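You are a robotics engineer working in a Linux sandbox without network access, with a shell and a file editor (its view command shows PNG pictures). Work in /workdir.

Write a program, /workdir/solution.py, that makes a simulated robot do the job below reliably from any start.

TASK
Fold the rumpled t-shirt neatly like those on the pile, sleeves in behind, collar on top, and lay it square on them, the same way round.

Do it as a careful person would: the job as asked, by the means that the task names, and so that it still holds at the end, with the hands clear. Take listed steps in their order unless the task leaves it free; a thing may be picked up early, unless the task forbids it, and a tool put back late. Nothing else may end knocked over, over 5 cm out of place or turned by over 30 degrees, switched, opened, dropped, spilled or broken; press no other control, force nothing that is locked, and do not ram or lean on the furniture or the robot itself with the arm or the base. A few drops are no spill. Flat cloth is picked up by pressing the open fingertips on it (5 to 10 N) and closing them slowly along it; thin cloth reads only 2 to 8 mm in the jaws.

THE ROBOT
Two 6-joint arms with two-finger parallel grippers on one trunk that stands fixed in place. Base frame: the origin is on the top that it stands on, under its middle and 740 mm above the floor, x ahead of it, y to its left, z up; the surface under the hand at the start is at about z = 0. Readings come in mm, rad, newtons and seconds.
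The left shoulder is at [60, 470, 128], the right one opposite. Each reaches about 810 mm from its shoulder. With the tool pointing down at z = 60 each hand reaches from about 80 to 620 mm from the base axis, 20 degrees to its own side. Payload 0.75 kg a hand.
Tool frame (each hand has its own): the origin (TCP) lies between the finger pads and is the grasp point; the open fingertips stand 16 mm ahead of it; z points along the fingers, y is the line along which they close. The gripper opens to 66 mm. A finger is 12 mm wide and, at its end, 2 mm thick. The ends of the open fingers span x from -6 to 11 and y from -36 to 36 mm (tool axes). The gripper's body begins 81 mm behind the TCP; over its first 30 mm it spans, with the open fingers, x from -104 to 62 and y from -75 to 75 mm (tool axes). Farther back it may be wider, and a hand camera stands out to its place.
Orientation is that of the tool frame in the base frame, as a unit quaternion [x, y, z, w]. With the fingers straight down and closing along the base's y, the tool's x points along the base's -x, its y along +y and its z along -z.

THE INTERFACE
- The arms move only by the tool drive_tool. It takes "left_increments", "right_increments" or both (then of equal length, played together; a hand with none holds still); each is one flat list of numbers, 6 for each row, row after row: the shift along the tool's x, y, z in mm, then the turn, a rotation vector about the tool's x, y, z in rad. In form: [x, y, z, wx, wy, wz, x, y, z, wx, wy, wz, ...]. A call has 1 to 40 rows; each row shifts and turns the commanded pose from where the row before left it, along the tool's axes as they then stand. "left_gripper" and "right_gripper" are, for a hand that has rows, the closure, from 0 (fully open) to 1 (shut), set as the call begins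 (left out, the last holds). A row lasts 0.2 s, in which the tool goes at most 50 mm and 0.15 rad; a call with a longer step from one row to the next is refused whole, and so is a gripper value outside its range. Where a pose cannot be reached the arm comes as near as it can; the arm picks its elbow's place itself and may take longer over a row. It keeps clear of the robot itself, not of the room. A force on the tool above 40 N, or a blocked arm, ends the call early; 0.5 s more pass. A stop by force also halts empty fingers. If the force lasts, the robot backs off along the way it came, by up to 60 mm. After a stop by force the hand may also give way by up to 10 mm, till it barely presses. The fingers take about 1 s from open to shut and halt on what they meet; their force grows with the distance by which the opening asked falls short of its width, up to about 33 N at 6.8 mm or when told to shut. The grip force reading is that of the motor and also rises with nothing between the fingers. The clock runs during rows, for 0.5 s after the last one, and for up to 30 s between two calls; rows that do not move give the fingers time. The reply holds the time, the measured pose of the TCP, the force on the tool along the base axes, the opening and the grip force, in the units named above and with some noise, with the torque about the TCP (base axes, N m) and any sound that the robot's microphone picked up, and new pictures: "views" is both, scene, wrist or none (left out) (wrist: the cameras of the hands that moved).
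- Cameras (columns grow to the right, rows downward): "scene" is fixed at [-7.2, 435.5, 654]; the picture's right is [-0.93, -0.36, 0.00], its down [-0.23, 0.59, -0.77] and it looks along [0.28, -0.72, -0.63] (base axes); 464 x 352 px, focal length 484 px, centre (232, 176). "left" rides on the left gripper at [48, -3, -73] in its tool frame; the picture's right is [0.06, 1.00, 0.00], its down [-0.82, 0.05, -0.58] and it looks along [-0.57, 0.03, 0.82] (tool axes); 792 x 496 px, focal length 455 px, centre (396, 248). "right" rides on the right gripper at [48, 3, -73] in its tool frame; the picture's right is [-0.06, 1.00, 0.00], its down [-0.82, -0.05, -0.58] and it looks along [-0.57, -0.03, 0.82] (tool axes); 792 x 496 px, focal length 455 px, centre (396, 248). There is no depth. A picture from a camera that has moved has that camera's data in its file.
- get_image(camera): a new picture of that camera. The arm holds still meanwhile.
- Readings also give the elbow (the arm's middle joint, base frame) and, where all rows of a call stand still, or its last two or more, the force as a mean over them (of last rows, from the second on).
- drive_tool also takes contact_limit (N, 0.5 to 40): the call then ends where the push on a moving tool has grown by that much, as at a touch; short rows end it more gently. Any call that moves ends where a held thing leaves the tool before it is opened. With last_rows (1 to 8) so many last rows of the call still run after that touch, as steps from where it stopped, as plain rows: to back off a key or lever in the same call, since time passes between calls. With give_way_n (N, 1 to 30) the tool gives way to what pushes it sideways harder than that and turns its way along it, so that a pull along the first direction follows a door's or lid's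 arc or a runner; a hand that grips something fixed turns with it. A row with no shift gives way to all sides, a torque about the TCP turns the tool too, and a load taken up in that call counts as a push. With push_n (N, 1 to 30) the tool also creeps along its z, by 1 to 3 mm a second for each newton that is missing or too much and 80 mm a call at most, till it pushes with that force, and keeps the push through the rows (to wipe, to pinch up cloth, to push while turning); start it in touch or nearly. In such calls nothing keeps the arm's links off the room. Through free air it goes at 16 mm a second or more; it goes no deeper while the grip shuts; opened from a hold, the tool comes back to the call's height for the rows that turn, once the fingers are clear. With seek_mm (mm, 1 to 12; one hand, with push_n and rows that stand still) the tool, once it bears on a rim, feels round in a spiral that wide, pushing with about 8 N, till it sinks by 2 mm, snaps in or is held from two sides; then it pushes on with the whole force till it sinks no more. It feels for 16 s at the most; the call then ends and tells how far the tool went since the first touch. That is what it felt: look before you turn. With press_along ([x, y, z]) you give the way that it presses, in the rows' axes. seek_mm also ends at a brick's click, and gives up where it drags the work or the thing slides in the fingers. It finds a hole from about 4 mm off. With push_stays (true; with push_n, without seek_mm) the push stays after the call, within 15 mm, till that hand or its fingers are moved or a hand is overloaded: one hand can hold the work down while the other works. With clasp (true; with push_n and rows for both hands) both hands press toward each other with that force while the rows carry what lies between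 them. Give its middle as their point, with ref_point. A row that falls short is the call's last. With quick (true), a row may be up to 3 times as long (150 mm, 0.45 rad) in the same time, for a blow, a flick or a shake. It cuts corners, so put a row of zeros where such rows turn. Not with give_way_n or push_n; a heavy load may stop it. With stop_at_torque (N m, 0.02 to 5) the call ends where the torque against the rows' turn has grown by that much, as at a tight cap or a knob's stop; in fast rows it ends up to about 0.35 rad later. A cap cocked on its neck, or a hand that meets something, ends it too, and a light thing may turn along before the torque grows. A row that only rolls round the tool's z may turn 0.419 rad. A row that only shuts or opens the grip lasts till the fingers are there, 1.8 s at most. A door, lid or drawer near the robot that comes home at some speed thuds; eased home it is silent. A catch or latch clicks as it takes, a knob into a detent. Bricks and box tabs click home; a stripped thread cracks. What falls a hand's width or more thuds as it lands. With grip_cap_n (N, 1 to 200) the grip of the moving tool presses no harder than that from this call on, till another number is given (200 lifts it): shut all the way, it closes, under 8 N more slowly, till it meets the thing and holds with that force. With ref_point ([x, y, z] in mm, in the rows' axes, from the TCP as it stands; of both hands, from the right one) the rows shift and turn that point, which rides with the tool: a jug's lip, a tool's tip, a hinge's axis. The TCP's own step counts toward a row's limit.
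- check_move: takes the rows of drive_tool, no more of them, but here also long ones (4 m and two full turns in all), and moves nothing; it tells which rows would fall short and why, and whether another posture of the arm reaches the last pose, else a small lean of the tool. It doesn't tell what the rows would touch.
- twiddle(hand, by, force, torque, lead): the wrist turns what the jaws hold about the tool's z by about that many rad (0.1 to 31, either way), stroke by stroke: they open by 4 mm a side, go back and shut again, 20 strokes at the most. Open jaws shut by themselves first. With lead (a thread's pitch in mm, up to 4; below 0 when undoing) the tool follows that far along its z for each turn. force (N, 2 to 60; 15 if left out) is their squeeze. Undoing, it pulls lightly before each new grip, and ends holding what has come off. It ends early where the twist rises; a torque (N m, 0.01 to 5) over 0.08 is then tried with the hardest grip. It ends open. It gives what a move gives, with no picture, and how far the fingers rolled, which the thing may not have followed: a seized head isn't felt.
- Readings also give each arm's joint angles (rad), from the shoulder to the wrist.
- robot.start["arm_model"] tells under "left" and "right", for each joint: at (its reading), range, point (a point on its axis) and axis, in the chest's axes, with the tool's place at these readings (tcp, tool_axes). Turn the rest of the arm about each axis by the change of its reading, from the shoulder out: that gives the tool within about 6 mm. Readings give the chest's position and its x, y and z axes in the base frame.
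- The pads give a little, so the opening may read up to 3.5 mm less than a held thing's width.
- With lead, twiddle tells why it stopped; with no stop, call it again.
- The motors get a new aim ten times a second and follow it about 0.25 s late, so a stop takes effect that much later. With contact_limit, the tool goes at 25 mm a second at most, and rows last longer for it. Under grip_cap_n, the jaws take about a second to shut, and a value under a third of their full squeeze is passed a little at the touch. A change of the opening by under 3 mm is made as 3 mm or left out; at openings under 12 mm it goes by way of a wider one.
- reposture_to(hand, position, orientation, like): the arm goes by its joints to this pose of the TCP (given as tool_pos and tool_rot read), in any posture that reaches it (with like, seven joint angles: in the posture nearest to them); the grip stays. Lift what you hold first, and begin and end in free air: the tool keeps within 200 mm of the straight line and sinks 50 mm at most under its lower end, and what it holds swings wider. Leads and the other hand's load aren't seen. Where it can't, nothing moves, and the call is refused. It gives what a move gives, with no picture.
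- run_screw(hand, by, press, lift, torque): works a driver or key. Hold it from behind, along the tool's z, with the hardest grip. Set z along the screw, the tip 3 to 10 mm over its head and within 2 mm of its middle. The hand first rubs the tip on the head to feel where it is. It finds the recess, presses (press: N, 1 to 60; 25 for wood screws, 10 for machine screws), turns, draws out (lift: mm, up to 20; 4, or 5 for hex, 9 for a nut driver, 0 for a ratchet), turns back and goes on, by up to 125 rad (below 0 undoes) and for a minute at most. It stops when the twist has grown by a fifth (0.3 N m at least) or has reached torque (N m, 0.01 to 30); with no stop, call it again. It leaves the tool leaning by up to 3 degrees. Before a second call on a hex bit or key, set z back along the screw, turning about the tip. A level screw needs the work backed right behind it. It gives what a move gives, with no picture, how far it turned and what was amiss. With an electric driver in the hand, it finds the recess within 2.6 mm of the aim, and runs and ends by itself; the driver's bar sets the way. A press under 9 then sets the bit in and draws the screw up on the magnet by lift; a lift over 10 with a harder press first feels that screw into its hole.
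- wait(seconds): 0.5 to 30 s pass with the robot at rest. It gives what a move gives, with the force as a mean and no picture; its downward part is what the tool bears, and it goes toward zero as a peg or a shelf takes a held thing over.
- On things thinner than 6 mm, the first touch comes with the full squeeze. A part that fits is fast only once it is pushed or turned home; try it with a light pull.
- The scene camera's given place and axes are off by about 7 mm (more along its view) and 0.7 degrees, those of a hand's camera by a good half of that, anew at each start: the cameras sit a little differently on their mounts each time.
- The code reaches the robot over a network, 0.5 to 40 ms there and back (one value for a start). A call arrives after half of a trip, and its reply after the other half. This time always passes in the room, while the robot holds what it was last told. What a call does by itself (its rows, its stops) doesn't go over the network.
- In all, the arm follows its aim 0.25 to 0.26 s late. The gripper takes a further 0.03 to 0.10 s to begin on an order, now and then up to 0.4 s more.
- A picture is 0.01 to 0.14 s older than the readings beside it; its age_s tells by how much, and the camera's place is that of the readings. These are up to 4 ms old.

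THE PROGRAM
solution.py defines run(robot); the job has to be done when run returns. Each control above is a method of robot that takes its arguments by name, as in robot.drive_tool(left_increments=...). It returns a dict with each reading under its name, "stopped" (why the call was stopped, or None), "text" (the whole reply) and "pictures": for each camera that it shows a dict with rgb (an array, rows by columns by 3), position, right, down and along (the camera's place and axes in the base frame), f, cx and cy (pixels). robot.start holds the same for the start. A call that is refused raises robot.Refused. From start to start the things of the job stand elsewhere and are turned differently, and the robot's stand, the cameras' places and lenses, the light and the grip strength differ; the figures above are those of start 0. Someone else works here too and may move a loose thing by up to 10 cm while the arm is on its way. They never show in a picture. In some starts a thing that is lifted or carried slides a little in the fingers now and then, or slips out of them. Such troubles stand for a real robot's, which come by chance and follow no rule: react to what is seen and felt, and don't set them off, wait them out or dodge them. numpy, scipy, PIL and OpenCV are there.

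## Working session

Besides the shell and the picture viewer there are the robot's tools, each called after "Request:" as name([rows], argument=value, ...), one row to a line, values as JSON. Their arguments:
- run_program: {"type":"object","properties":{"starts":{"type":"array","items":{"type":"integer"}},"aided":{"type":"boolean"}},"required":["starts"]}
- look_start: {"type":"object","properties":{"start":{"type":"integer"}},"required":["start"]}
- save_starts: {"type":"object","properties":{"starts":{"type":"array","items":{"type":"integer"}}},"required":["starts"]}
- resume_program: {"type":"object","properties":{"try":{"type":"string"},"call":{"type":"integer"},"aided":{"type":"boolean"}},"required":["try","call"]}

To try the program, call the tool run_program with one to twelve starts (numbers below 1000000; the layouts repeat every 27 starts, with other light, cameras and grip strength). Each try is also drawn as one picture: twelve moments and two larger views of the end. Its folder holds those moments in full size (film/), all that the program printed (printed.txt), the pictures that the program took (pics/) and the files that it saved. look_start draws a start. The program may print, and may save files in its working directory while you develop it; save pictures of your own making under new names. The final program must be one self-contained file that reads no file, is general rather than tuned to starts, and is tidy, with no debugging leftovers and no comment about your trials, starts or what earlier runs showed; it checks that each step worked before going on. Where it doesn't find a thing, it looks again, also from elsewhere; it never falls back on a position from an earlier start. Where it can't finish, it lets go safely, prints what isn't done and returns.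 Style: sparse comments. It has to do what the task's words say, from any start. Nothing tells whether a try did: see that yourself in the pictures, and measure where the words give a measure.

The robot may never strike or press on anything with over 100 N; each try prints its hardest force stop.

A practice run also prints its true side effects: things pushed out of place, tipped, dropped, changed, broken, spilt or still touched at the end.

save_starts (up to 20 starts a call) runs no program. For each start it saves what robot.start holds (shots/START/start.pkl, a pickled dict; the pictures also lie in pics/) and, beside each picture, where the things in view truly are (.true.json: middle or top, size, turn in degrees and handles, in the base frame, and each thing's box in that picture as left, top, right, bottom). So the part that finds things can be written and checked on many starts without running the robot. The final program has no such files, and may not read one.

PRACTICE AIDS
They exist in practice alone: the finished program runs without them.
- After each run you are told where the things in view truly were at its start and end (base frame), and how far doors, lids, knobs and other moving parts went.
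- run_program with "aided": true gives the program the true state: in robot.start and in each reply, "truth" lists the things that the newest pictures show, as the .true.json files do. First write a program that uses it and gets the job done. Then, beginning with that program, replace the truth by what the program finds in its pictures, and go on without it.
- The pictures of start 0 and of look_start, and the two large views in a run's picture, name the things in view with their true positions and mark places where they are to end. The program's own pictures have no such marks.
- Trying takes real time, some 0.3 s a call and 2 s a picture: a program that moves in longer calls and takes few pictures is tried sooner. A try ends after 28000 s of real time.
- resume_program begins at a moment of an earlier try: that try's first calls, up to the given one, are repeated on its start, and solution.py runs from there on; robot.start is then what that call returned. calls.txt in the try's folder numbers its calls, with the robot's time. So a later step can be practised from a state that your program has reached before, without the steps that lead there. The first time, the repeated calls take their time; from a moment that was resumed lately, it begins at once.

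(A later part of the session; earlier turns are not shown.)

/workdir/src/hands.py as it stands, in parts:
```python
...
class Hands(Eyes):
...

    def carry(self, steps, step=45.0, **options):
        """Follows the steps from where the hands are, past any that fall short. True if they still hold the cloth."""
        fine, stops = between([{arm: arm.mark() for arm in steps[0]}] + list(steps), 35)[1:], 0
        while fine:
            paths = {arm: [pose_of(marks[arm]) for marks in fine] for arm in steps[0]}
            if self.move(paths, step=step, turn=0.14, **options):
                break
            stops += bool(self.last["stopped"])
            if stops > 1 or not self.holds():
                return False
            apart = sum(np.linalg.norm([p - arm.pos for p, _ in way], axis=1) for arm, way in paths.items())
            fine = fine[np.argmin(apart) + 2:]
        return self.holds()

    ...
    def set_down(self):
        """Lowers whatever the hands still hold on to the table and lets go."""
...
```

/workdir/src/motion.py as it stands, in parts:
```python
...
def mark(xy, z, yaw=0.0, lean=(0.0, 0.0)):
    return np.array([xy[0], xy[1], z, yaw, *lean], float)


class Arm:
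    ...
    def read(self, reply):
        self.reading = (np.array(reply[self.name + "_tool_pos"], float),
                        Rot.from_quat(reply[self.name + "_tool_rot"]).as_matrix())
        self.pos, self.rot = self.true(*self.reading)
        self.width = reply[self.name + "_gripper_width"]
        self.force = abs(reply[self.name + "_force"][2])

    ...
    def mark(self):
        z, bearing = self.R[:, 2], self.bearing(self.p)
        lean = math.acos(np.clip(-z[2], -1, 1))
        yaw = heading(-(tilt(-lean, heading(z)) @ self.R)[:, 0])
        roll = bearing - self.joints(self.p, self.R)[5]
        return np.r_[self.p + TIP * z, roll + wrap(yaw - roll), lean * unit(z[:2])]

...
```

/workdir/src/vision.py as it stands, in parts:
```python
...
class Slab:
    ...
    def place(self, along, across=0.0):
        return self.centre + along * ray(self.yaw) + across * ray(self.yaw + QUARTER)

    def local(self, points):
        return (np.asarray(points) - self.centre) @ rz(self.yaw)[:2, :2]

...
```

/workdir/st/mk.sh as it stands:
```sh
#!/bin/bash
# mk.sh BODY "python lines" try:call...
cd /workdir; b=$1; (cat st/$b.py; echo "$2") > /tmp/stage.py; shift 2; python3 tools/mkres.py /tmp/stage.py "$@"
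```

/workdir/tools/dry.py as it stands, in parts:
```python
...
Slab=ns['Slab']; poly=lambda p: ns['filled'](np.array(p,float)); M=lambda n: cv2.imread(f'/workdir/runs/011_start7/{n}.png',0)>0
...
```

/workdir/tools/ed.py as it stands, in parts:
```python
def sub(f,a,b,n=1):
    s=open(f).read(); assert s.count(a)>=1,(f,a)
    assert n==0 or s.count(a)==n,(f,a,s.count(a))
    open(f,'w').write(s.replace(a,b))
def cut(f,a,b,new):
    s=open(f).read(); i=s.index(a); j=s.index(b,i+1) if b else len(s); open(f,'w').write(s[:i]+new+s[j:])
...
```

```bash
cd /workdir && cat tools/ed.py; cat mk.sh; grep -n "def fold_first" -A 135 src/job.py; ls; ls runs 2>/dev/null | tail -5
```

```text
def sub(f,a,b,n=1):
    s=open(f).read(); assert s.count(a)>=1,(f,a)
    assert n==0 or s.count(a)==n,(f,a,s.count(a))
    open(f,'w').write(s.replace(a,b))
def cut(f,a,b,new):
    s=open(f).read(); i=s.index(a); j=s.index(b,i+1) if b else len(s); open(f,'w').write(s[:i]+new+s[j:])
M,V,S,H,J,D=[f'/workdir/src/{n}.py' for n in ('motion','vision','shape','hands','job','debug')]
#!/bin/bash
cd /workdir; if [ $# = 0 ]; then set -- src/motion.py src/vision.py src/shape.py src/hands.py src/job.py src/debug.py; fi
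cat "$@" > solution.py; python3 -m py_compile solution.py
133:    def fold_first(self, shirt):
134-        """Lifts the shirt along the far side's fold, so that this side drops behind, and lays it down on its front."""
135-        line = self.pile.width / 2 + 4
136-        shoulder = shirt.on_edge(COLLAR, SHOULDER, (line - HALF[-1, 0]) * 1.17) - 22 * shirt.axis
137-        hem = shirt.on_edge(HEM, -HEM, HALF[0, 0] - line) + 16 * shirt.axis
138-        dump('line', self.views, shirt.mask, [shoulder, hem], [shirt.corners]); log('line', np.linalg.norm(shoulder - hem))
139-        steps = self.lay_flat((shoulder, hem), (line, line), 376, heading(shoulder - hem), -1, 0.4)
140-        expect(self.handle(steps, 46), "the shirt slipped while its first side was folded")
141-
142-    def fold_second(self, mask):
143-        """Lays the other side over the back, by its cuff and its hem's corner."""
144-        expect(self.print is None, "the shirt did not turn on to its front")
145-        edge, points, axis = outline(mask), GRID[mask], ray(QUARTER)
146-        for _ in range(2):
147-            along, across = points @ axis, points @ normal(axis)
148-            rows = np.array([(a, across[np.abs(along - a) < 5].min())
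149-                             for a in np.linspace(along.min() + 40, along.max() - 70, 12)])
150-            slope, crease = np.polyfit(*rows.T, 1)
151-            out, axis = normal(axis), unit(axis + slope * normal(axis))
152-        cuff = edge[np.argmax(edge @ (out + 0.35 * axis))] - 11 * out - 17 * axis
153-        hem = edge[np.argmax(edge @ (out - axis))] - 12 * out + 15 * axis
154-        ways, flaps = {}, []
155-        for arm, xy, less, end, up in ((self.left, cuff, 14, 36, 0), (self.right, hem, 13, 27, 8)):
156-            flap = xy @ out - (crease + slope * xy @ axis) - (self.pile.width - less)
157-            ways[arm] = [mark(xy - (flap - 16) * (1 - math.cos(s)) * out + up * s / math.pi * axis,
158-                              0.68 * flap * math.sin(s) + end * math.sqrt(s / math.pi), heading(axis),
159-                              0.75 * s / math.pi * out) for s in np.linspace(0, math.pi, 7)]
160-            flaps.append(flap)
161-            log('flap', arm.name, flap)
162-        dump('half', self.views, mask, [cuff, hem, ways[self.left][-1], ways[self.right][-1]])
163-        self.check(rows[:, 1] - slope * rows[:, 0] - crease, 10, "the first fold is crooked")
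164-        self.check(flaps[0] - (HALF[CUFF - 1, 0] - self.pile.width / 2 + 7), 28, "the second sleeve does not lie flat")
165-        self.check(flaps[1] - (HALF[0, 0] - self.pile.width / 2 - 6), 22, "the hem does not lie flat")
166-        expect(self.handle(self.plan(ways), 32, 24), "the shirt slipped while its second side was folded")
167-
168-    def strip_place(self):
169-        """Where both hands can reach both ends of the shirt once its sides are folded in."""
170-        strip = Slab((min(335.0, self.wall - 286), 100.0), 2.85, LENGTH, self.pile.width)
171-        while self.pile.outside(along_edges(strip.corners(), 12)).min() < 40:
172-            strip.centre[1] += 5
173-        return strip
174-
175-    def turn_strip(self, mask, strip, place):
176-        """Slides the strip round by its two ends."""
177-        local = strip.local(GRID[mask])
178-        spine = local[np.abs(local[:, 1]) < 7, 0]
179-        ways = {self.left: [], self.right: []}
180-        for share in np.linspace(0, 1, 7):
181-            slab = Slab(strip.centre + share * (place.centre - strip.centre),
182-                        strip.yaw + share * wrap(place.yaw - strip.yaw), 0, 0)
183-            ways[self.left].append(mark(slab.place(spine.max() - 18 + 4 * share), 0, slab.yaw))
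184-            ways[self.right].append(mark(slab.place(spine.min() + 20 - 4 * share), 4, slab.yaw))
185-        dump('strip', self.views, mask, [way[0] for way in ways.values()], [strip.corners()], z=10.0)
186-        self.slide(self.plan(ways))
187-
188-    def align_strip(self):
189-        """Checks the strip and turns it till its hem points ahead; returns its mask and rectangle."""
190-        area, place = Slab((self.wall - 290, 210.0), QUARTER, 500, 300, 10.0), self.strip_place()
191-        for _ in range(4):
192-            mask = self.find(area)
193-            axis = np.linalg.eigh(np.cov(GRID[mask].T))[1][:, 1]
194-            strip, widths = find_strip(mask, axis * np.sign(axis @ ray((QUARTER + place.yaw) / 2)))
195-            log('strip', strip.length, strip.width, strip.yaw, strip.centre, np.round(widths).astype(int).tolist())
196-            self.check(strip.length - LENGTH, 22, "the folded sides are bunched up")
197-            self.check(widths - (self.pile.width - 10), 26, "the sides are not folded straight")
198-            if abs(wrap(strip.yaw - place.yaw)) < 0.2 and np.linalg.norm(strip.centre - place.centre) < 35:
199-                return mask, strip
200-            self.turn_strip(mask, strip, place)
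201-            area = Slab(place.centre, place.yaw, 490, 260, 10.0)
202-        raise Trouble("the shirt cannot be turned")
203-
204-    def edges(self, mask, slab, along):
205-        """How far to the left of the slab's middle line the edge on each hand's side lies."""
206-        local = slab.local(GRID[mask])
207-        return dict(zip(self.arms, np.percentile(local[np.abs(local[:, 0] - along) < 10, 1], (99.5, 0.5))))
208-
209-    def astride(self, sides, slab, along, z, lean=0.7, turn=0.0):
210-        """A mark for each hand at its edge of the slab. The hands lean inward; a turn of 1 turns the cloth over."""
211-        return {arm: mark(slab.place(along, across), z, slab.yaw + arm.side * turn * math.pi,
212-                          -arm.side * lean * ray(slab.yaw + QUARTER)) for arm, across in sides.items()}
213-
214-    def fold_across(self, mask, strip):
215-        """Rolls the shoulders over on to the hem: low, so that the sleeves stay in, but clear of the lower half."""
216-        base = Slab(strip.centre, wrap(strip.yaw + math.pi), strip.length, strip.width)
217-        start, end = 55 - strip.length / 2, strip.length / 2 + 3
218-        sides = {arm: across - arm.side * 12 for arm, across in self.edges(mask, base, start).items()}
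219-        middle = np.mean([*sides.values()])
220-        path = [self.astride(sides, base, start, 6, 0.2)]
221-        for share, z, turn in ((0.03, 32, 0.1), (0.1, 58, 0.27), (0.2, 70, 0.5), (0.32, 75, 0.75), (0.45, 80, 1),
222-                               (0.7, 90, 1), (0.87, 96, 1), (0.97, 70, 1), (1, 38, 1)):
223-            path.append(self.astride({arm: across - share * middle for arm, across in sides.items()}, base,
224-                                     start + share * (end - start), z, 0.75, turn))
225-        dump('turned', self.views, mask, [*path[0].values(), *path[-1].values()], [strip.corners()], z=10.0)
226-        steps = self.plan({arm: [step[arm] for step in path] for arm in self.arms})
227-        expect(self.pinch(steps[0], 42, 9), "the shoulders cannot be pinched")
228-        steps = self.as_held(steps)
229-        late = len(steps) * 2 // 3
230-        expect(self.carry(steps[:late], 30) and self.carry(steps[late:], 25), "the shirt slipped in the last fold")
231-        log('at', *[np.round(arm.tips() - steps[-1][arm][:3]) for arm in self.arms])
232-        self.release(32)
233-
234-    def stack(self, mask, packet, under, hem):
235-        """Takes the packet by both edges at the shoulders, all layers together, and lays it on the pile."""
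236-        pile, along = self.pile, min(packet.length / 2 - 55, packet.local(hem)[0] - 22)
237-        outer, lower = self.edges(mask, packet, along), self.edges(under, packet, along)
238-        sides = {arm: arm.side * (min(arm.side * outer[arm], arm.side * lower[arm]) - 11) for arm in self.arms}
239-        held, high = functools.partial(self.astride, sides), pile.top + 205
240-        first = first_possible(self.reachable, [held(pile, k - packet.length / 2, high) for k in range(24, 100, 12)])
241-        last = first_possible(self.reachable, [held(pile, along - k, pile.top + 32) for k in range(5, 65, 8)])
242-        start, end = (pile.local(step[self.left][:2])[0] for step in (first, last))
243-        midway = Slab((packet.centre + pile.centre) / 2, (packet.yaw + pile.yaw) / 2, 0, 0)
244-        path = [held(packet, along, 8, 0.15), held(packet, along - 3, 50, 0.5), held(packet, along - 20, 100),
245-                held(packet, along - 85, high), held(midway, 0, high), first, held(pile, start + 3, pile.top + 165),
246-                held(pile, start + 15, pile.top + 125), held(pile, end - 22, pile.top + 72),
247-                held(pile, end + 3, pile.top + 50), last]
248-        dump('packet', self.views, mask, list(path[0].values()), [packet.corners(), outline(under)], z=20.0)
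249-        log('along', along, 'outer', *outer.values(), 'lower', *lower.values()); log('lay from', start, 'to', end)
250-        steps = self.plan({arm: [step[arm] for step in path] for arm in self.arms}, 65)
251-        expect(self.pinch(steps[0], 48, 10), "the folded shirt cannot be pinched")
252-        steps = self.as_held(steps)
253-        lift = min(i for i, step in enumerate(steps) if step[self.left][2] > 99) + 1
254-        over = max(i for i, step in enumerate(steps) if step[self.left][2] > high - 1) + 1
255-        for part, speed in ((steps[:lift], 25), (steps[lift:over], 35), (steps[over:], 22)):
256-            if not self.carry(part, speed):
257-                self.set_down()
258-                patch = find_print(self.look_at_pile(), self.wall, pile.centre)
259-                self.stacked = not patch or pile.outside(patch.centre) > 0 or patch.top > pile.top + 8
260-                raise Trouble("the folded shirt slipped on its way to the pile")
261-            log('at', *[np.round(arm.tips() - part[-1][arm][:3]) for arm in self.arms])
262-        self.release(40)
263-        self.stacked = True
264-
265-    def inspect(self, before, packet, patch):
266-        """Checks the shirt on the pile by its print, and by what it adds to the pile's outline."""
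267-        pile = self.pile
268-        after = self.look_at_pile()
__pycache__
exp
final_043.py
mk.sh
pics
runs
shots
solution.py
src
src_011
src_014
src_019
src_022
src_023
src_028
src_035
src_036
src_042
src_hemover
st
start0
tools
view
043_start143
043_start144
043_start145
043_start146
043_start147
```

```bash
cd /workdir && cat tools/judge.py; cat tools/final.py; cat src/debug.py
```

```text
"""judge.py RUN 'start:x,y,yaw ...' : end pictures in the true pile's frame, with the outline's overhang"""
exec(open('/workdir/tools/replay.py').read())
from multiprocessing import Pool
class Bare(Try):
    def __init__(s,name):
        s.dir=f'/workdir/runs/{name}'
        class R: start=_s0
        s.job=j=Job(R); s.mount={}
        for a in j.arms:
            p=_s0['pictures'][a.name]; P,Q=a.reading
            s.mount[a.name]=(Q.T@(np.array(p['position'])-P),Q.T@np.column_stack([p['right'],p['down'],p['along']]))
        s.calls=sorted({int(os.path.basename(f)[:3]) for f in glob.glob(s.dir+'/pics/*_left.png')+glob.glob(s.dir+'/pics/*_right.png')})
        v=s.views(*s.calls[1:6])
        for a in j.arms: a.fingers=find_fingers([w for w in v if w.arm is a])
        for w in v: w.sort()
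        s.agree=calibrate([View(load(s.dir+'/pics/000_scene.png'))]+v,j.arms); j.wall=find_table(v)[0]
def one(e):
    k,t=e.split(':'); x,y,w=map(float,t.split(',')); T=Bare(f'{sys.argv[1]}_start{k}'); P=Slab((x,y),np.radians(w+90),229,189)
    v=T.views(T.calls[-1]); row=[]; n=330; a=(np.arange(n)-n/2)*0.95; G=P.centre+(-a[:,None,None])*ray(P.yaw)+(-a[None,:,None])*ray(P.yaw+QUARTER)
    m=footprint(v,56,T.job.wall)&filled(P.corners(60))&np.all([ndimage.binary_fill_holes(grown(grown(w.plan(w.cloth|w.print|w.arm.fingers,56)|filled(P.corners(-15)),2),-2)) for w in v],axis=0); m=blobs(grown(grown(m,-1),1))[0]; L=P.local(GRID[m]); lo,hi=L.min(0)-1,L.max(0)+1
    pr=find_print(v,T.job.wall,P.centre)
    for w in v:
        px=w.pixels(np.concatenate([G,np.full((n,n,1),58.0)],-1)).astype(np.float32)
        im=np.ascontiguousarray(cv2.remap(w.rgb,px[...,0]-.5,px[...,1]-.5,cv2.INTER_LINEAR)[...,::-1])
        cv2.polylines(im,[np.round(n/2-P.local(P.corners())[:,::-1]/0.95).astype(np.int32)],True,(255,255,255),1); row.append(im)
    t=np.hstack(row); cv2.putText(t,k,(3,16),0,0.6,(0,255,255),2)
    return t,f'{k} size {hi[0]-lo[0]:.0f} x {hi[1]-lo[1]:.0f}  beyond the pile: collar {hi[0]-114.5:.0f} fold {-lo[0]-114.5:.0f} left {hi[1]-94.5:.0f} right {-lo[1]-94.5:.0f}  print {np.round(P.local(pr.centre))} turn {np.degrees(wrap(2*(pr.yaw-P.yaw))/2):.0f} top {pr.top}'
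with Pool(3) as p: R=p.map(one,sys.argv[2].split())
tiles=[r[0] for r in R]; print('\n'.join(r[1] for r in R))
while len(tiles)%3: tiles.append(tiles[0]*0)
cv2.imwrite('/workdir/view/a.png',np.vstack([np.hstack(tiles[i:i+3]) for i in range(0,len(tiles),3)]))
"""Builds the tidy solution.py from src/"""
import re,ast,subprocess
text='"""Folds a rumpled t-shirt and lays it on the pile. Lengths are in mm, angles in rad."""\n'+''.join(open(f'/workdir/src/{n}.py').read() for n in ('motion','vision','shape','hands','job','main'))
text=''.join(l for l in text.splitlines(True) if not re.match(r'\s*(log|dump)\(',l))
assert not re.search(r'\b(?<!np\.)(log|dump|VARY|_tb)\b',text), re.findall(r'.*\b(?<!np\.)(?:log|dump|VARY|_tb)\b.*',text)
open('/workdir/solution.py','w').write(text); tree=ast.parse(text)
names=[n.name for n in ast.walk(tree) if isinstance(n,(ast.FunctionDef,ast.ClassDef))]+[t.id for n in ast.walk(tree) if isinstance(n,ast.Name) and isinstance(n.ctx,ast.Store) for t in [n]]+[n.attr for n in ast.walk(tree) if isinstance(n,ast.Attribute) and isinstance(n.ctx,ast.Store)]
used={n.id for n in ast.walk(tree) if isinstance(n,ast.Name) and isinstance(n.ctx,ast.Load)}|{n.attr for n in ast.walk(tree) if isinstance(n,ast.Attribute) and isinstance(n.ctx,ast.Load)}
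print('unused',sorted(set(names)-used)); print('lines',text.count('\n'),'long',[(i+1,len(l)) for i,l in enumerate(text.splitlines()) if len(l)>120])


import time as _time, traceback as _tb
_log = []; _now = [0.0]; _V = [0]; _chosen = {}
def log(*a):
    line = f'[{_now[0]:.0f}] ' + ' '.join(str(round(float(x), 2)) if isinstance(x, (float, np.floating)) else str(x) for x in a)
    open('log.txt', 'a').write(line + '\n')
def VARY(name, options):
    if name not in _chosen:
        k = _V[0]
        for n in _chosen.values(): k //= n[1]
        _chosen[name] = (options[k % len(options)], len(options)); log('VARY', name, _chosen[name][0])
    return _chosen[name][0]
class TimeUp(BaseException): pass
class Logged:
    CAP = 480
    def __init__(self, robot):
        self.r = robot; self.start = robot.start; self.Refused = robot.Refused; self.n = 0; self.truth = robot.start.get('truth')
    def __getattr__(self, name):
        f = getattr(self.r, name)
        def g(**kw):
            if _now[0] > self.CAP: raise TimeUp()
            r = f(**kw); self.n += 1; _now[0] = r.get('t', _now[0])
            extra = {k[:12]: v for k, v in r.items() if 'reach' in k or 'sound' in k or 'heard' in k}
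            if name == 'drive_tool':
                s = ''
                for h in ('left', 'right'):
                    if h + '_increments' in kw:
                        n = len(kw[h + '_increments']) // 6
                        s += f" {h[0].upper()}{np.round(r[h + '_tool_pos']).astype(int).tolist()} w{r[h + '_gripper_width']} Fz{r[h + '_force'][2]}"
                log(f"{'!!' if r['stopped'] or extra else '  '}#{self.n} n{n}{s}", r['stopped'] or '', extra or '')
            for t in r.get('truth') or []:
                if 'own_corners' in t: log('    truth', [[int(v) for v in c] for c in t['own_corners']], 'neck', t['neck'], 'open', t['lies_open'], 'top', t['top_z'], {k: v for k, v in t.items() if k not in ('name', 'centre', 'top_z', 'own_corners', 'lies_open', 'neck', 'box')} or '')
            return r
        return g
_later = []
def dump(*a, **kw):
    _later.append((a, kw))
def _dump(k0, name, views, mask=None, pts=(), polys=(), z=4.0):
    acc = np.zeros(SHAPE + (3,), np.float32); w = np.zeros(SHAPE, np.float32)
    for v in views:
        ok = np.ones(v.rgb.shape[:2], bool) if not v.arm or v.arm.fingers is None else ~v.arm.fingers
        k = v.plan(ok, z) * (0.02 + 0.98 * v.plan(v.cloth | v.table | v.print, z)) * (1 if v.arm else 0.05)
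        k = k / (1 + (np.linalg.norm(GRID - v.place[:2], axis=2) / 150) ** 4)
        acc += v.plan(v.rgb, z) * k[..., None]; w += k
    im = np.ascontiguousarray((acc / (w[..., None] + 1e-9))[..., ::-1].astype(np.uint8))
    c = lambda p: tuple(int(round(x)) for x in ((np.asarray(p)[:2] - ORIGIN) / CELL)[::-1])
    if mask is not None: im[grown(mask, 1) & ~mask] = (0, 255, 0)
    for poly in polys: cv2.polylines(im, [np.array([c(p) for p in poly])], True, (255, 255, 255), 1)
    for p in pts: cv2.circle(im, c(p), 2, (255, 0, 0), -1)
    for x in range(0, 700, 100):
        for y in range(-500, 700, 100): cv2.circle(im, c((x, y)), 1, (255, 255, 255) if x and y else (0, 255, 255), -1)
    cv2.imwrite(f'd{k0:02d}_{name}.png', im[::-1, ::-1])
    if mask is not None: cv2.imwrite(f'm{k0:02d}_{name}.png', mask.astype(np.uint8) * 255)
def flush():
    for k, (a, kw) in enumerate(_later): _dump(k, *a, **kw)
def layout(robot):
    key = {0: [336, 113, 230, 314, -164, 268], 1: [272, 318, 353, 395, -470, 204], 2: [323, 266, 279, 352, -46, 228], 3: [375, 335, 231, 289, -20, 229], 4: [329, 259, 230, 288, -38, 274], 5: [342, 96, 229, 265, -119, 285], 6: [287, 427, 261, 396, -469, 204], 7: [327, 385, 293, 396, -470, 204], 8: [362, 331, 232, 290, -16, 228], 9: [333, 122, 229, 310, -171, 230], 10: [305, 327, 298, 289, -21, 229], 11: [343, 87, 229, 315, -161, 230], 12: [382, 284, 231, 350, -54, 228], 13: [300, 292, 323, 351, -46, 228], 14: [262, 327, 349, 396, -469, 205], 15: [360, 381, 302, 396, -470, 204], 16: [272, 228, 309, 290, -16, 228], 17: [396, 383, 282, 288, -26, 229], 18: [291, 301, 339, 290, -9, 228], 19: [292, 443, 312, 396, -470, 204], 20: [345, 83, 229, 313, -166, 230], 21: [290, 302, 334, 350, -58, 228], 22: [296, 340, 308, 396, -470, 205], 23: [299, 293, 314, 287, -46, 273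], 24: [337, 315, 282, 290, -5, 228], 25: [321, 373, 337, 396, -470, 205], 26: [340, 100, 229, 323, -145, 230]}
    p = np.r_[robot.start['left_tool_pos'], robot.start['right_tool_pos']]
    return min(key, key=lambda k: np.linalg.norm(p - key[k]))
import pickle as _pk
_states = {}
_take = Rig.play
def _play(self, *a, **kw):
    r = _take(self, *a, **kw)
    _states[self.robot.n] = {arm.name: (arm.p, arm.R) for arm in self.arms}
    return r
Rig.play = _play
def save(job):
    _pk.dump(dict(states=_states, arms={arm.name: (arm.error, None if arm.fingers is None else np.packbits(arm.fingers)) for arm in job.arms}, wall=job.wall, ends=(job.left_end, job.right_end), pile=job.pile and vars(job.pile),
                  start={k: job.robot.start[k] for k in ('arm_model', 'chest position')}, V=_V[0]), open('state.pkl', 'wb'))
def run(robot):
    _V[0] = layout(robot); log('layout', _V[0])
    job = Job(Logged(robot))
    try:
        log('DONE', job.run())
        job.park()
    except BaseException as e: log('ENDED', _tb.format_exc()); print('ended', type(e).__name__, e)
    finally: save(job); flush()
```

```bash
cd /workdir && for d in runs/042_start*; do echo "== $d"; grep -E "\] (at|lay from|packet|layout)" $d/log.txt | tail -7 | cut -c1-150; done; sed -n 265,330p src/job.py
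```

```text
== runs/042_start124
[0] layout 16
[214] at [-5.  1. -3.] [ -8.  -1. -12.]
[222] packet 222.0 189.86 -0.31 [190, 190, 189, 190, 189, 187, 188, 189, 191, 195, 197, 197, 199, 201]
[222] lay from -87.0 to 44.76
[236] at [ -7.  -4. -26.] [ -5.   1. -34.]
[240] at [ 3.  2. -9.] [ 2.  3. -8.]
[243] at [-2.  0.  1.] [-2.  2. -4.]
== runs/042_start125
[0] layout 2
[203] at [-6.  1. -4.] [ -9.  -2. -10.]
[212] packet 220.93 190.22 -0.3 [187, 187, 186, 187, 188, 189, 191, 189, 192, 194, 198, 200, 201, 199]
[212] lay from -86.47 to 41.83
[225] at [ -5.  -3. -32.] [  0.   1. -39.]
[229] at [  2.   1. -13.] [ 5.  4. -8.]
[232] at [ -3.   1. -10.] [ 3.  2. -7.]
== runs/042_start126
[0] layout 13
[357] at [-1.  4. -6.] [ -8.  -3. -10.]
[366] packet 222.83 195.81 -0.3 [188, 186, 187, 189, 191, 193, 194, 197, 198, 200, 201, 202, 202, 202]
[366] lay from -87.42 to 40.73
[381] at [ -5.  -2. -28.] [ -6.   1. -29.]
[385] at [ -3.   3. -11.] [ 1.  0. -5.]
[388] at [ -9.   3. -11.] [-2.  0. -0.]
== runs/042_start127
[0] layout 14
[212] at [-1.  2. -2.] [ -6.  -1. -12.]
[221] packet 224.79 189.36 -0.35 [181, 183, 183, 184, 185, 187, 189, 190, 192, 193, 193, 192, 192, 192]
[221] lay from -88.4 to 37.78
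[234] at [ -4.  -5. -34.] [ -4.   2. -33.]
[238] at [  1.  -0. -13.] [ 1.  4. -7.]
[240] at [-3. -3. -8.] [-3.  3. -3.]
== runs/042_start128
[0] layout 9
[219] at [-3. -1. -2.] [ -6.  -1. -12.]
[227] packet 218.95 194.06 -0.35 [188, 189, 190, 190, 190, 193, 194, 194, 194, 197, 200, 203, 204, 205]
[227] lay from -85.48 to 41.81
[241] at [ -6.  -5. -32.] [ -2.   0. -36.]
[246] at [  3.   0. -14.] [ 4.  3. -9.]
[249] at [ -5.   1. -24.] [-1.  2. -6.]
== runs/042_start129
[0] layout 13
[266] at [-2.  0. -3.] [ -8.  -1. -11.]
[276] packet 229.71 186.46 -0.3 [184, 184, 182, 182, 185, 186, 187, 186, 189, 191, 191, 192, 193, 191]
[276] lay from -90.85 to 37.24
[289] at [ -6.  -3. -30.] [ -0.  -0. -33.]
[294] at [  3.   3. -15.] [ 3.  3. -3.]
[297] at [-4.  1. -4.] [-0.  1. -1.]
== runs/042_start130
[0] layout 22
[213] at [-1.  2. -2.] [ -8.   0. -11.]
[221] packet 221.54 195.89 -0.37 [190, 190, 192, 193, 193, 194, 196, 196, 197, 199, 199, 200, 200, 201]
[221] lay from -86.77 to 40.54
[234] at [ -6.  -3. -27.] [ -1.  -0. -29.]
[238] at [ 0.  3. -9.] [ 3.  3. -6.]
[240] at [-4. -1. -2.] [-0.  1. -2.]
== runs/042_start131
[0] layout 13
[212] at [ 0.  4. -2.] [ -7.  -0. -11.]
[221] packet 223.65 183.89 -0.34 [179, 180, 181, 181, 181, 182, 183, 185, 187, 189, 189, 190, 193, 195]
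[221] lay from -63.83 to 40.7
[234] at [ -6.  -4. -31.] [ -5.   4. -32.]
[239] at [  2.  -0. -11.] [ 1.  3. -8.]
[242] at [-2. -0. -3.] [-2.  2. -3.]
== runs/042_start132
[0] layout 16
[212] at [-3.  3. -2.] [ -7.  -2. -11.]
[221] packet 225.51 192.78 -0.3 [186, 188, 188, 187, 190, 191, 191, 194, 196, 199, 202, 201, 203, 203]
[221] lay from -88.76 to 39.89
[234] at [ -8.  -5. -30.] [ -1.   1. -33.]
[239] at [  5.  -1. -11.] [  5.   2. -10.]
[242] at [ -3.   1. -13.] [ 2.  0. -2.]
== runs/042_start133
[0] layout 6
[234] at [-3.  7. -6.] [ -8.  -0. -12.]
[242] packet 224.57 205.65 -0.32 [199, 199, 200, 201, 199, 201, 204, 207, 208, 209, 210, 211, 210, 208]
[242] lay from -88.28 to 40.58
[255] at [ -4.  -6. -31.] [ -8.  -1. -31.]
[260] at [  6.  -3. -12.] [-4.  1. -4.]
[263] at [  1.  -2. -18.] [-6. -0. -1.]
== runs/042_start134
[0] layout 0
[211] at [-2.  2. -5.] [ -6.  -1. -12.]
[220] packet 223.97 195.59 -0.36 [186, 188, 189, 190, 193, 195, 195, 196, 199, 201, 206, 207, 206, 205]
[220] lay from -87.98 to 40.29
[234] at [ -8.  -5. -37.] [ -5.   2. -39.]
[238] at [ -3.  -2. -12.] [  2.   2. -12.]
[241] at [-8. -3. -7.] [-2.  4. -5.]
== runs/042_start135
[0] layout 20
[281] at [-5.  2. -1.] [ -6.  -1. -12.]
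[290] packet 219.68 199.1 -0.35 [194, 194, 194, 195, 197, 197, 199, 199, 201, 202, 204, 204, 203, 203]
    def inspect(self, before, packet, patch):
        """Checks the shirt on the pile by its print, and by what it adds to the pile's outline."""
        pile = self.pile
        after = self.look_at_pile()
        dump('done', after, None, [], [pile.corners()], z=pile.top + 18)
        log('pile', pile.centre, pile.yaw, pile.length, pile.width, pile.top)
        laid = find_print(after, self.wall, pile.centre)
        expect(laid and laid.top > pile.top + 8, "the shirt does not lie on the pile")
        bare = np.any([view.plan(view.table, pile.top + 15) for view in before], axis=0)
        added = grown(grown(footprint(after, pile.top + 15, self.wall) & bare, -2), 2) & filled(pile.corners(120))
        local = pile.local(GRID[added | filled(pile.corners())])
        ahead, left, behind, right = np.r_[local.max(0), -local.min(0)] - np.tile((pile.length, pile.width), 2) / 2
        log('print', pile.local(laid.centre), packet.local(patch.centre), wrap(2 * (laid.yaw - pile.yaw)) / 2, wrap(2 * (patch.yaw - packet.yaw)) / 2, laid.top, patch.top)
        self.check(pile.local(laid.centre) - packet.local(patch.centre), 22, "the shirt lies off the pile's middle")
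        self.check(wrap(2 * (laid.yaw - pile.yaw - patch.yaw + packet.yaw)) / 2, 0.2, "the shirt lies askew")
        self.check([ahead, left, right], 28, "the shirt hangs over the pile's edge")
        self.check(left + right, 45, "the shirt is wider than the pile")
        self.check(behind, 15, "something sticks out at the shirt's fold")

    def fold(self, mask):
        shirt = self.spread(mask)
        self.locate_pile()
        self.fold_first(shirt)
        self.fold_second(self.find())
        under, strip = self.align_strip()
        self.fold_across(under, strip)
        before = self.locate_pile()
        mask = self.find(Slab(strip.place(-125), strip.yaw, 290, 260, 20.0))
        packet, widths = find_strip(mask, -ray(strip.yaw))
        patch = find_print(self.views, self.wall, packet.centre)
        log('packet', packet.length, packet.width, packet.yaw, np.round(widths).astype(int).tolist())
        expect(self.print is not None and patch, "the shirt's front is not on top")
        self.check(packet.length - self.pile.length - 10, 20, "the folded shirt has not the pile's length")
        self.check(widths - self.pile.width - 8, 27, "the folded shirt has not the pile's width")
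        self.check(packet.local(patch.centre)[1] + 6, 20, "the collar is not in the middle")
        self.stack(mask, packet, under, strip.place(-strip.length / 2))
        self.inspect(before, packet, patch)

    def attempt(self):
        self.set_down()
        mask, self.flaws = None, []
        if self.pile is None:
            self.survey()
            mask = self.shirt()
        if self.stacked:
            self.stacked = not self.fetch(self.pile.centre, self.pile.top + 15)
            expect(not self.stacked, "the shirt cannot be taken off the pile")
        self.fold(self.find() if mask is None else mask)

    def run(self):
        """Folds the shirt afresh till all checks pass, in the end less strictly. Returns what is still amiss."""
        for self.slack in (1.0, 1.0, 1.1, 1.2, 1.4, 3.0):
            try:
                self.attempt()
                break
            except (Trouble, self.robot.Refused, ValueError, IndexError, cv2.error) as error:
                log('TROUBLE', repr(error), _tb.format_exc() if not isinstance(error, Trouble) else '')
                self.flaws.append(str(error))
        return self.flaws
```

```bash
cd /workdir && cp -r src src_043 && python3 - <<'E'
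exec(open('tools/ed.py').read())
sub(J,"line = self.pile.width / 2 + 4","line = self.pile.width / 2 + 2")
sub(J,"((self.left, cuff, 14, 36, 0), (self.right, hem, 13, 27, 8))","((self.left, cuff, 18, 36, 0), (self.right, hem, 17, 27, 8))")
sub(J,"self.pile.width / 2 + 7), 28","self.pile.width / 2 + 9), 28")
sub(J,"self.pile.width / 2 - 6), 22","self.pile.width / 2 - 4), 22")
sub(J,"widths - (self.pile.width - 10), 26","widths - (self.pile.width - 13), 26")
sub(J,"widths - self.pile.width - 8, 27","widths - self.pile.width - 3, 24")
sub(J,"""        pile, along = self.pile, min(packet.length / 2 - 55, packet.local(hem)[0] - 22)
""","""        pile = Slab(self.pile.place(2, 3), self.pile.yaw, self.pile.length, self.pile.width, self.pile.top)
        along = min(packet.length / 2 - 55, packet.local(hem)[0] - 22)
""")
cut(J,"        lift = min(i for i, step in enumerate(steps)","                self.set_down()\n                patch",
"""        heights = np.array([step[self.left][2] for step in steps])
        lift, over, low = (np.flatnonzero(heights > z)[k] + 1 for z, k in ((99, 0), (high - 1, -1), (pile.top + 70, -1)))
        for part, speed in ((steps[:lift], 25), (steps[lift:over], 35), (steps[over:low], 22), (steps[low:], 22)):
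            if not self.carry(self.raised(part) if part[-1] is steps[-1] else part, speed):
""")
sub(H,"    def carry(self, steps, step=45.0, **options):",'''    def raised(self, steps):
        """The steps, with each hand's made higher by what a far-stretched arm sags."""
        sag = {arm: np.clip(arm.p[2] - arm.pos[2] - 4, 0, 25) for arm in self.arms}
        return [{arm: m + mark((0, 0), sag[arm]) for arm, m in step.items()} for step in steps]

    def carry(self, steps, step=45.0, **options):''')
E
sed -n 234,268p src/job.py; ./mk.sh && (time python3 tools/dry.py 0 6 9 13 2>&1 | tail -20)
```

```text
    def stack(self, mask, packet, under, hem):
        """Takes the packet by both edges at the shoulders, all layers together, and lays it on the pile."""
        pile = Slab(self.pile.place(2, 3), self.pile.yaw, self.pile.length, self.pile.width, self.pile.top)
        along = min(packet.length / 2 - 55, packet.local(hem)[0] - 22)
        outer, lower = self.edges(mask, packet, along), self.edges(under, packet, along)
        sides = {arm: arm.side * (min(arm.side * outer[arm], arm.side * lower[arm]) - 11) for arm in self.arms}
        held, high = functools.partial(self.astride, sides), pile.top + 205
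        first = first_possible(self.reachable, [held(pile, k - packet.length / 2, high) for k in range(24, 100, 12)])
        last = first_possible(self.reachable, [held(pile, along - k, pile.top + 32) for k in range(5, 65, 8)])
        start, end = (pile.local(step[self.left][:2])[0] for step in (first, last))
        midway = Slab((packet.centre + pile.centre) / 2, (packet.yaw + pile.yaw) / 2, 0, 0)
        path = [held(packet, along, 8, 0.15), held(packet, along - 3, 50, 0.5), held(packet, along - 20, 100),
                held(packet, along - 85, high), held(midway, 0, high), first, held(pile, start + 3, pile.top + 165),
                held(pile, start + 15, pile.top + 125), held(pile, end - 22, pile.top + 72),
                held(pile, end + 3, pile.top + 50), last]
        dump('packet', self.views, mask, list(path[0].values()), [packet.corners(), outline(under)], z=20.0)
        log('along', along, 'outer', *outer.values(), 'lower', *lower.values()); log('lay from', start, 'to', end)
        steps = self.plan({arm: [step[arm] for step in path] for arm in self.arms}, 65)
        expect(self.pinch(steps[0], 48, 10), "the folded shirt cannot be pinched")
        steps = self.as_held(steps)
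        heights = np.array([step[self.left][2] for step in steps])
        lift, over, low = (np.flatnonzero(heights > z)[k] + 1 for z, k in ((99, 0), (high - 1, -1), (pile.top + 70, -1)))
        for part, speed in ((steps[:lift], 25), (steps[lift:over], 35), (steps[over:low], 22), (steps[low:], 22)):
            if not self.carry(self.raised(part) if part[-1] is steps[-1] else part, speed):
                self.set_down()
                patch = find_print(self.look_at_pile(), self.wall, pile.centre)
                self.stacked = not patch or pile.outside(patch.centre) > 0 or patch.top > pile.top + 8
                raise Trouble("the folded shirt slipped on its way to the pile")
            log('at', *[np.round(arm.tips() - part[-1][arm][:3]) for arm in self.arms])
        self.release(40)
        self.stacked = True

    def inspect(self, before, packet, patch):
        """Checks the shirt on the pile by its print, and by what it adds to the pile's outline."""
        pile = self.pile
   run [] fetch True
0 [ 175. -274.] -0.12 bad 0 t 209 gap 10 cpu 7.1 [(-92, 46)] [255, 272, 272]
   run [] fetch True
6 [ 234. -166.] 0.51 bad 0 t 211 gap 10 cpu 6.9 [(-92, 46)] [255, 272, 272]
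   run [] fetch True
9 [ 144. -256.] -0.05 bad 0 t 211 gap 10 cpu 7.1 [(-92, 46)] [255, 272, 272]
   run [] fetch True
13 [ 227. -234.] -0.42 bad 0 t 210 gap 27 cpu 7.2 [(-92, 46)] [235, 272, 272]
real	0m28.822s
user	0m28.810s
sys	0m0.174s
```

```bash
cd /workdir && python3 - <<'E'
exec(open('tools/ed.py').read())
cut(J,"        heights = np.array([step[self.left][2]","        for part, speed in",
"""        z = np.array([step[self.left][2] for step in steps])
        lift, over, low = 1 + np.array([np.argmax(z > 99), *(np.flatnonzero(z > k)[-1] for k in (high - 1, high - 135))])
""")
cut(J,"        z = np.array([step[self.left][2]","        for part, speed in",
"""        lift = min(i for i, step in enumerate(steps) if step[self.left][2] > 99) + 1
        over, low = (max(i for i, step in enumerate(steps) if step[self.left][2] > z) + 1
                     for z in (high - 1, pile.top + 70))
""")
E
./mk.sh && python3 tools/dry.py 9 16 2>&1 | tail -4; python3 tools/final.py; diff final_043.py solution.py
```

```text
   run [] fetch True
9 [ 144. -256.] -0.05 bad 0 t 211 gap 10 cpu 7.3 [(-92, 46)] [255, 272, 272]
   run [] fetch True
16 [ 177. -183.] 0.26 bad 0 t 209 gap 27 cpu 7.5 [(-92, 46)] [235, 272, 272]
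unused ['_']
lines 1394 long []
1030a1031,1035
>     def raised(self, steps):
>         """The steps, with each hand's made higher by what a far-stretched arm sags."""
>         sag = {arm: np.clip(arm.p[2] - arm.pos[2] - 4, 0, 25) for arm in self.arms}
>         return [{arm: m + mark((0, 0), sag[arm]) for arm, m in step.items()} for step in steps]
> 
1200c1205
<         line = self.pile.width / 2 + 4
---
>         line = self.pile.width / 2 + 2
1219c1224
<         for arm, xy, less, end, up in ((self.left, cuff, 14, 36, 0), (self.right, hem, 13, 27, 8)):
---
>         for arm, xy, less, end, up in ((self.left, cuff, 18, 36, 0), (self.right, hem, 17, 27, 8)):
1226,1227c1231,1232
<         self.check(flaps[0] - (HALF[CUFF - 1, 0] - self.pile.width / 2 + 7), 28, "the second sleeve does not lie flat")
<         self.check(flaps[1] - (HALF[0, 0] - self.pile.width / 2 - 6), 22, "the hem does not lie flat")
---
>         self.check(flaps[0] - (HALF[CUFF - 1, 0] - self.pile.width / 2 + 9), 28, "the second sleeve does not lie flat")
>         self.check(flaps[1] - (HALF[0, 0] - self.pile.width / 2 - 4), 22, "the hem does not lie flat")
1257c1262
<             self.check(widths - (self.pile.width - 10), 26, "the sides are not folded straight")
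---
>             self.check(widths - (self.pile.width - 13), 26, "the sides are not folded straight")
1294c1299,1300
<         pile, along = self.pile, min(packet.length / 2 - 55, packet.local(hem)[0] - 22)
---
>         pile = Slab(self.pile.place(2, 3), self.pile.yaw, self.pile.length, self.pile.width, self.pile.top)
>         along = min(packet.length / 2 - 55, packet.local(hem)[0] - 22)
1310,1312c1316,1319
<         over = max(i for i, step in enumerate(steps) if step[self.left][2] > high - 1) + 1
<         for part, speed in ((steps[:lift], 25), (steps[lift:over], 35), (steps[over:], 22)):
<             if not self.carry(part, speed):
---
>         over, low = (max(i for i, step in enumerate(steps) if step[self.left][2] > z) + 1
>                      for z in (high - 1, pile.top + 70))
>         for part, speed in ((steps[:lift], 25), (steps[lift:over], 35), (steps[over:low], 22), (steps[low:], 22)):
>             if not self.carry(self.raised(part) if part[-1] is steps[-1] else part, speed):
1349c1356
<         self.check(widths - self.pile.width - 8, 27, "the folded shirt has not the pile's width")
---
>         self.check(widths - self.pile.width - 3, 24, "the folded shirt has not the pile's width")
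```

Request:
run_program(starts=[148,149,150,151,152,153,154,155,156,157,158,159])

```text
start 148: the program ran to its end; ended at 253 s after 111 calls; force stops 0; side effects: none; picture: runs/044_start148/film.png
truly, at the start (base frame, mm): orange t-shirt middle [242.0, 137.0, 26.0], its own corners (two of the hem, then the upper outer ends) [[256.0, 124.0, 1.0], [248.0, 191.0, 1.0], [242.0, 232.0, 5.0], [273.0, 43.0, 1.0]], the middle of its top edge [288.0, 243.0, 1.0], 24% lying open; folded orange t-shirt middle [227.0, -234.0, 31.0], turned -114.0 degrees; folded orange t-shirt middle [232.0, -240.0, 10.0], turned -117.0 degrees
truly, at the end (base frame, mm): orange t-shirt middle [210.0, -237.0, 56.0], its own corners (two of the hem, then the upper outer ends) [[288.0, -246.0, 53.0], [272.0, -292.0, 51.0], [260.0, -230.0, 56.0], [210.0, -233.0, 47.0]], the middle of its top edge [315.0, -279.0, 43.0], 28% lying open; folded orange t-shirt middle [228.0, -233.0, 31.0], turned -114.0 degrees
The shirt lies folded on the pile.

start 149: the program ran to its end; ended at 863 s after 360 calls; force stops 0; side effects: none; picture: runs/044_start149/film.png
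truly, at the start (base frame, mm): orange t-shirt middle [265.0, 102.0, 26.0], its own corners (two of the hem, then the upper outer ends) [[284.0, 104.0, 1.0], [229.0, 142.0, 1.0], [195.0, 166.0, 5.0], [356.0, 62.0, 1.0]], the middle of its top edge [218.0, 207.0, 1.0], 24% lying open; folded orange t-shirt middle [186.0, -212.0, 31.0], turned -115.0 degrees; folded orange t-shirt middle [191.0, -218.0, 10.0], turned -118.0 degrees
truly, at the end (base frame, mm): orange t-shirt middle [175.0, -204.0, 57.0], its own corners (two of the hem, then the upper outer ends) [[252.0, -209.0, 57.0], [230.0, -265.0, 49.0], [183.0, -198.0, 46.0], [167.0, -184.0, 49.0]], the middle of its top edge [278.0, -250.0, 43.0], 28% lying open
The shirt lies folded on the pile.

start 150: the program ran to its end; ended at 256 s after 111 calls; force stops 0; side effects: none; picture: runs/044_start150/film.png
truly, at the start (base frame, mm): orange t-shirt middle [272.0, 152.0, 26.0], its own corners (two of the hem, then the upper outer ends) [[288.0, 142.0, 1.0], [265.0, 205.0, 1.0], [250.0, 244.0, 5.0], [324.0, 68.0, 1.0]], the middle of its top edge [293.0, 265.0, 1.0], 24% lying open; folded orange t-shirt middle [213.0, -181.0, 31.0], turned -69.0 degrees; folded orange t-shirt middle [226.0, -183.0, 10.0], turned -71.0 degrees
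truly, at the end (base frame, mm): orange t-shirt middle [205.0, -185.0, 57.0], its own corners (two of the hem, then the upper outer ends) [[260.0, -118.0, 50.0], [287.0, -183.0, 52.0], [254.0, -141.0, 51.0], [182.0, -192.0, 46.0]], the middle of its top edge [313.0, -140.0, 43.0], 28% lying open
The shirt lies folded on the pile.

start 151: the program ran to its end; ended at 291 s after 124 calls; force stops 0; side effects: none; picture: runs/044_start151/film.png
truly, at the start (base frame, mm): orange t-shirt middle [235.0, 86.0, 26.0], its own corners (two of the hem, then the upper outer ends) [[249.0, 73.0, 1.0], [241.0, 140.0, 1.0], [236.0, 181.0, 5.0], [265.0, -8.0, 1.0]], the middle of its top edge [282.0, 192.0, 1.0], 24% lying open; folded orange t-shirt middle [177.0, -183.0, 31.0], turned -75.0 degrees; folded orange t-shirt middle [190.0, -182.0, 10.0], turned -78.0 degrees
truly, at the end (base frame, mm): orange t-shirt middle [167.0, -178.0, 58.0], its own corners (two of the hem, then the upper outer ends) [[224.0, -132.0, 53.0], [246.0, -180.0, 51.0], [192.0, -138.0, 57.0], [123.0, -170.0, 47.0]], the middle of its top edge [276.0, -146.0, 43.0], 28% lying open
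The shirt lies folded on the pile.

start 152: the program ran to its end; ended at 313 s after 135 calls; force stops 0; side effects: none; picture: runs/044_start152/film.png
truly, at the start (base frame, mm): orange t-shirt middle [171.0, 25.0, 26.0], its own corners (two of the hem, then the upper outer ends) [[187.0, 14.0, 1.0], [168.0, 78.0, 1.0], [155.0, 118.0, 5.0], [217.0, -63.0, 1.0]], the middle of its top edge [199.0, 136.0, 1.0], 24% lying open; folded orange t-shirt middle [201.0, -214.0, 31.0], turned -75.0 degrees; folded orange t-shirt middle [214.0, -213.0, 10.0], turned -78.0 degrees
truly, at the end (base frame, mm): orange t-shirt middle [194.0, -214.0, 58.0], its own corners (two of the hem, then the upper outer ends) [[254.0, -173.0, 58.0], [272.0, -220.0, 50.0], [230.0, -156.0, 59.0], [164.0, -201.0, 57.0]], the middle of its top edge [310.0, -184.0, 43.0], 28% lying open
The shirt lies folded on the pile.

start 153: the program ran to its end; ended at 258 s after 111 calls; force stops 0; side effects: none; picture: runs/044_start153/film.png
truly, at the start (base frame, mm): orange t-shirt middle [247.0, 96.0, 26.0], its own corners (two of the hem, then the upper outer ends) [[266.0, 96.0, 1.0], [213.0, 137.0, 1.0], [179.0, 162.0, 5.0], [335.0, 52.0, 1.0]], the middle of its top edge [204.0, 203.0, 1.0], 24% lying open; folded orange t-shirt middle [246.0, -284.0, 31.0], turned -108.0 degrees; folded orange t-shirt middle [253.0, -293.0, 10.0], turned -111.0 degrees
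truly, at the end (base frame, mm): orange t-shirt middle [233.0, -287.0, 57.0], its own corners (two of the hem, then the upper outer ends) [[334.0, -213.0, 59.0], [301.0, -326.0, 50.0], [295.0, -246.0, 62.0], [203.0, -279.0, 54.0]], the middle of its top edge [340.0, -307.0, 44.0], 27% lying open; folded orange t-shirt middle [247.0, -282.0, 31.0], turned -107.0 degrees; folded orange t-shirt middle [253.0, -292.0, 10.0], turned -110.0 degrees
The shirt lies folded on the pile.

start 154: the program ran to its end; ended at 280 s after 122 calls; force stops 0; side effects: none; picture: runs/044_start154/film.png
truly, at the start (base frame, mm): orange t-shirt middle [171.0, 176.0, 26.0], its own corners (two of the hem, then the upper outer ends) [[188.0, 167.0, 1.0], [162.0, 229.0, 1.0], [145.0, 267.0, 5.0], [227.0, 94.0, 1.0]], the middle of its top edge [186.0, 290.0, 1.0], 24% lying open; folded orange t-shirt middle [256.0, -220.0, 31.0], turned -89.0 degrees; folded orange t-shirt middle [267.0, -228.0, 10.0], turned -92.0 degrees
truly, at the end (base frame, mm): orange t-shirt middle [238.0, -217.0, 58.0], its own corners (two of the hem, then the upper outer ends) [[311.0, -203.0, 54.0], [310.0, -239.0, 52.0], [288.0, -167.0, 66.0], [225.0, -214.0, 55.0]], the middle of its top edge [353.0, -231.0, 43.0], 27% lying open; folded orange t-shirt middle [256.0, -220.0, 31.0], turned -89.0 degrees
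The shirt lies folded on the pile.

start 155: the program ran to its end; ended at 360 s after 155 calls; force stops 0; side effects: none; picture: runs/044_start155/film.png
truly, at the start (base frame, mm): orange t-shirt middle [256.0, -68.0, 26.0], its own corners (two of the hem, then the upper outer ends) [[275.0, -67.0, 1.0], [220.0, -28.0, 1.0], [186.0, -4.0, 5.0], [347.0, -108.0, 1.0]], the middle of its top edge [209.0, 37.0, 1.0], 24% lying open; folded orange t-shirt middle [254.0, -276.0, 31.0], turned -68.0 degrees; folded orange t-shirt middle [267.0, -279.0, 10.0], turned -71.0 degrees
truly, at the end (base frame, mm): orange t-shirt middle [241.0, -276.0, 58.0], its own corners (two of the hem, then the upper outer ends) [[298.0, -212.0, 46.0], [317.0, -272.0, 51.0], [260.0, -225.0, 63.0], [209.0, -266.0, 52.0]], the middle of its top edge [359.0, -241.0, 43.0], 28% lying open; folded orange t-shirt middle [254.0, -275.0, 31.0], turned -68.0 degrees; folded orange t-shirt middle [267.0, -278.0, 10.0], turned -71.0 degrees
The shirt lies folded on the pile.

start 156: the program ran to its end; ended at 287 s after 122 calls; force stops 0; side effects: none; picture: runs/044_start156/film.png
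truly, at the start (base frame, mm): orange t-shirt middle [192.0, 121.0, 26.0], its own corners (two of the hem, then the upper outer ends) [[209.0, 113.0, 1.0], [182.0, 174.0, 1.0], [164.0, 212.0, 5.0], [250.0, 40.0, 1.0]], the middle of its top edge [205.0, 236.0, 1.0], 24% lying open; folded orange t-shirt middle [236.0, -271.0, 31.0], turned -74.0 degrees; folded orange t-shirt middle [249.0, -270.0, 10.0], turned -76.0 degrees
truly, at the end (base frame, mm): orange t-shirt middle [230.0, -275.0, 56.0], its own corners (two of the hem, then the upper outer ends) [[290.0, -222.0, 53.0], [309.0, -273.0, 54.0], [269.0, -212.0, 62.0], [218.0, -287.0, 46.0]], the middle of its top edge [339.0, -238.0, 43.0], 28% lying open; folded orange t-shirt middle [236.0, -271.0, 31.0], turned -74.0 degrees; folded orange t-shirt middle [249.0, -270.0, 10.0], turned -76.0 degrees
The shirt lies folded on the pile.

start 157: the program ran to its end; ended at 674 s after 299 calls; force stops 0; side effects: none; picture: runs/044_start157/film.png
truly, at the start (base frame, mm): orange t-shirt middle [118.0, 150.0, 26.0], its own corners (two of the hem, then the upper outer ends) [[137.0, 146.0, 1.0], [95.0, 198.0, 1.0], [69.0, 231.0, 5.0], [194.0, 86.0, 1.0]], the middle of its top edge [102.0, 264.0, 1.0], 24% lying open; folded orange t-shirt middle [234.0, -202.0, 31.0], turned -97.0 degrees; folded orange t-shirt middle [243.0, -217.0, 10.0], turned -100.0 degrees
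truly, at the end (base frame, mm): orange t-shirt middle [217.0, -202.0, 57.0], its own corners (two of the hem, then the upper outer ends) [[292.0, -166.0, 56.0], [292.0, -244.0, 48.0], [276.0, -156.0, 67.0], [198.0, -184.0, 50.0]], the middle of its top edge [332.0, -221.0, 43.0], 28% lying open
The shirt lies folded on the pile.

start 158: the program ran to its end; ended at 263 s after 112 calls; force stops 0; side effects: none; picture: runs/044_start158/film.png
truly, at the start (base frame, mm): orange t-shirt middle [264.0, 38.0, 26.0], its own corners (two of the hem, then the upper outer ends) [[283.0, 35.0, 1.0], [238.0, 84.0, 1.0], [209.0, 115.0, 5.0], [344.0, -21.0, 1.0]], the middle of its top edge [240.0, 150.0, 1.0], 24% lying open; folded orange t-shirt middle [124.0, -230.0, 31.0], turned -100.0 degrees; folded orange t-shirt middle [132.0, -244.0, 10.0], turned -103.0 degrees
truly, at the end (base frame, mm): orange t-shirt middle [114.0, -228.0, 58.0], its own corners (two of the hem, then the upper outer ends) [[198.0, -198.0, 51.0], [177.0, -268.0, 56.0], [136.0, -228.0, 47.0], [83.0, -220.0, 50.0]], the middle of its top edge [229.0, -244.0, 43.0], 27% lying open
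The shirt lies folded on the pile.

start 159: the program ran to its end; ended at 251 s after 111 calls; force stops 0; side effects: none; picture: runs/044_start159/film.png
truly, at the start (base frame, mm): orange t-shirt middle [246.0, 64.0, 26.0], its own corners (two of the hem, then the upper outer ends) [[262.0, 52.0, 1.0], [245.0, 117.0, 1.0], [234.0, 158.0, 5.0], [289.0, -26.0, 1.0]], the middle of its top edge [279.0, 174.0, 1.0], 24% lying open; folded orange t-shirt middle [108.0, -223.0, 31.0], turned -89.0 degrees; folded orange t-shirt middle [119.0, -230.0, 10.0], turned -91.0 degrees
truly, at the end (base frame, mm): orange t-shirt middle [102.0, -223.0, 59.0], its own corners (two of the hem, then the upper outer ends) [[169.0, -167.0, 49.0], [171.0, -228.0, 48.0], [138.0, -178.0, 55.0], [82.0, -215.0, 47.0]], the middle of its top edge [213.0, -220.0, 43.0], 27% lying open
The shirt lies folded on the pile.
```

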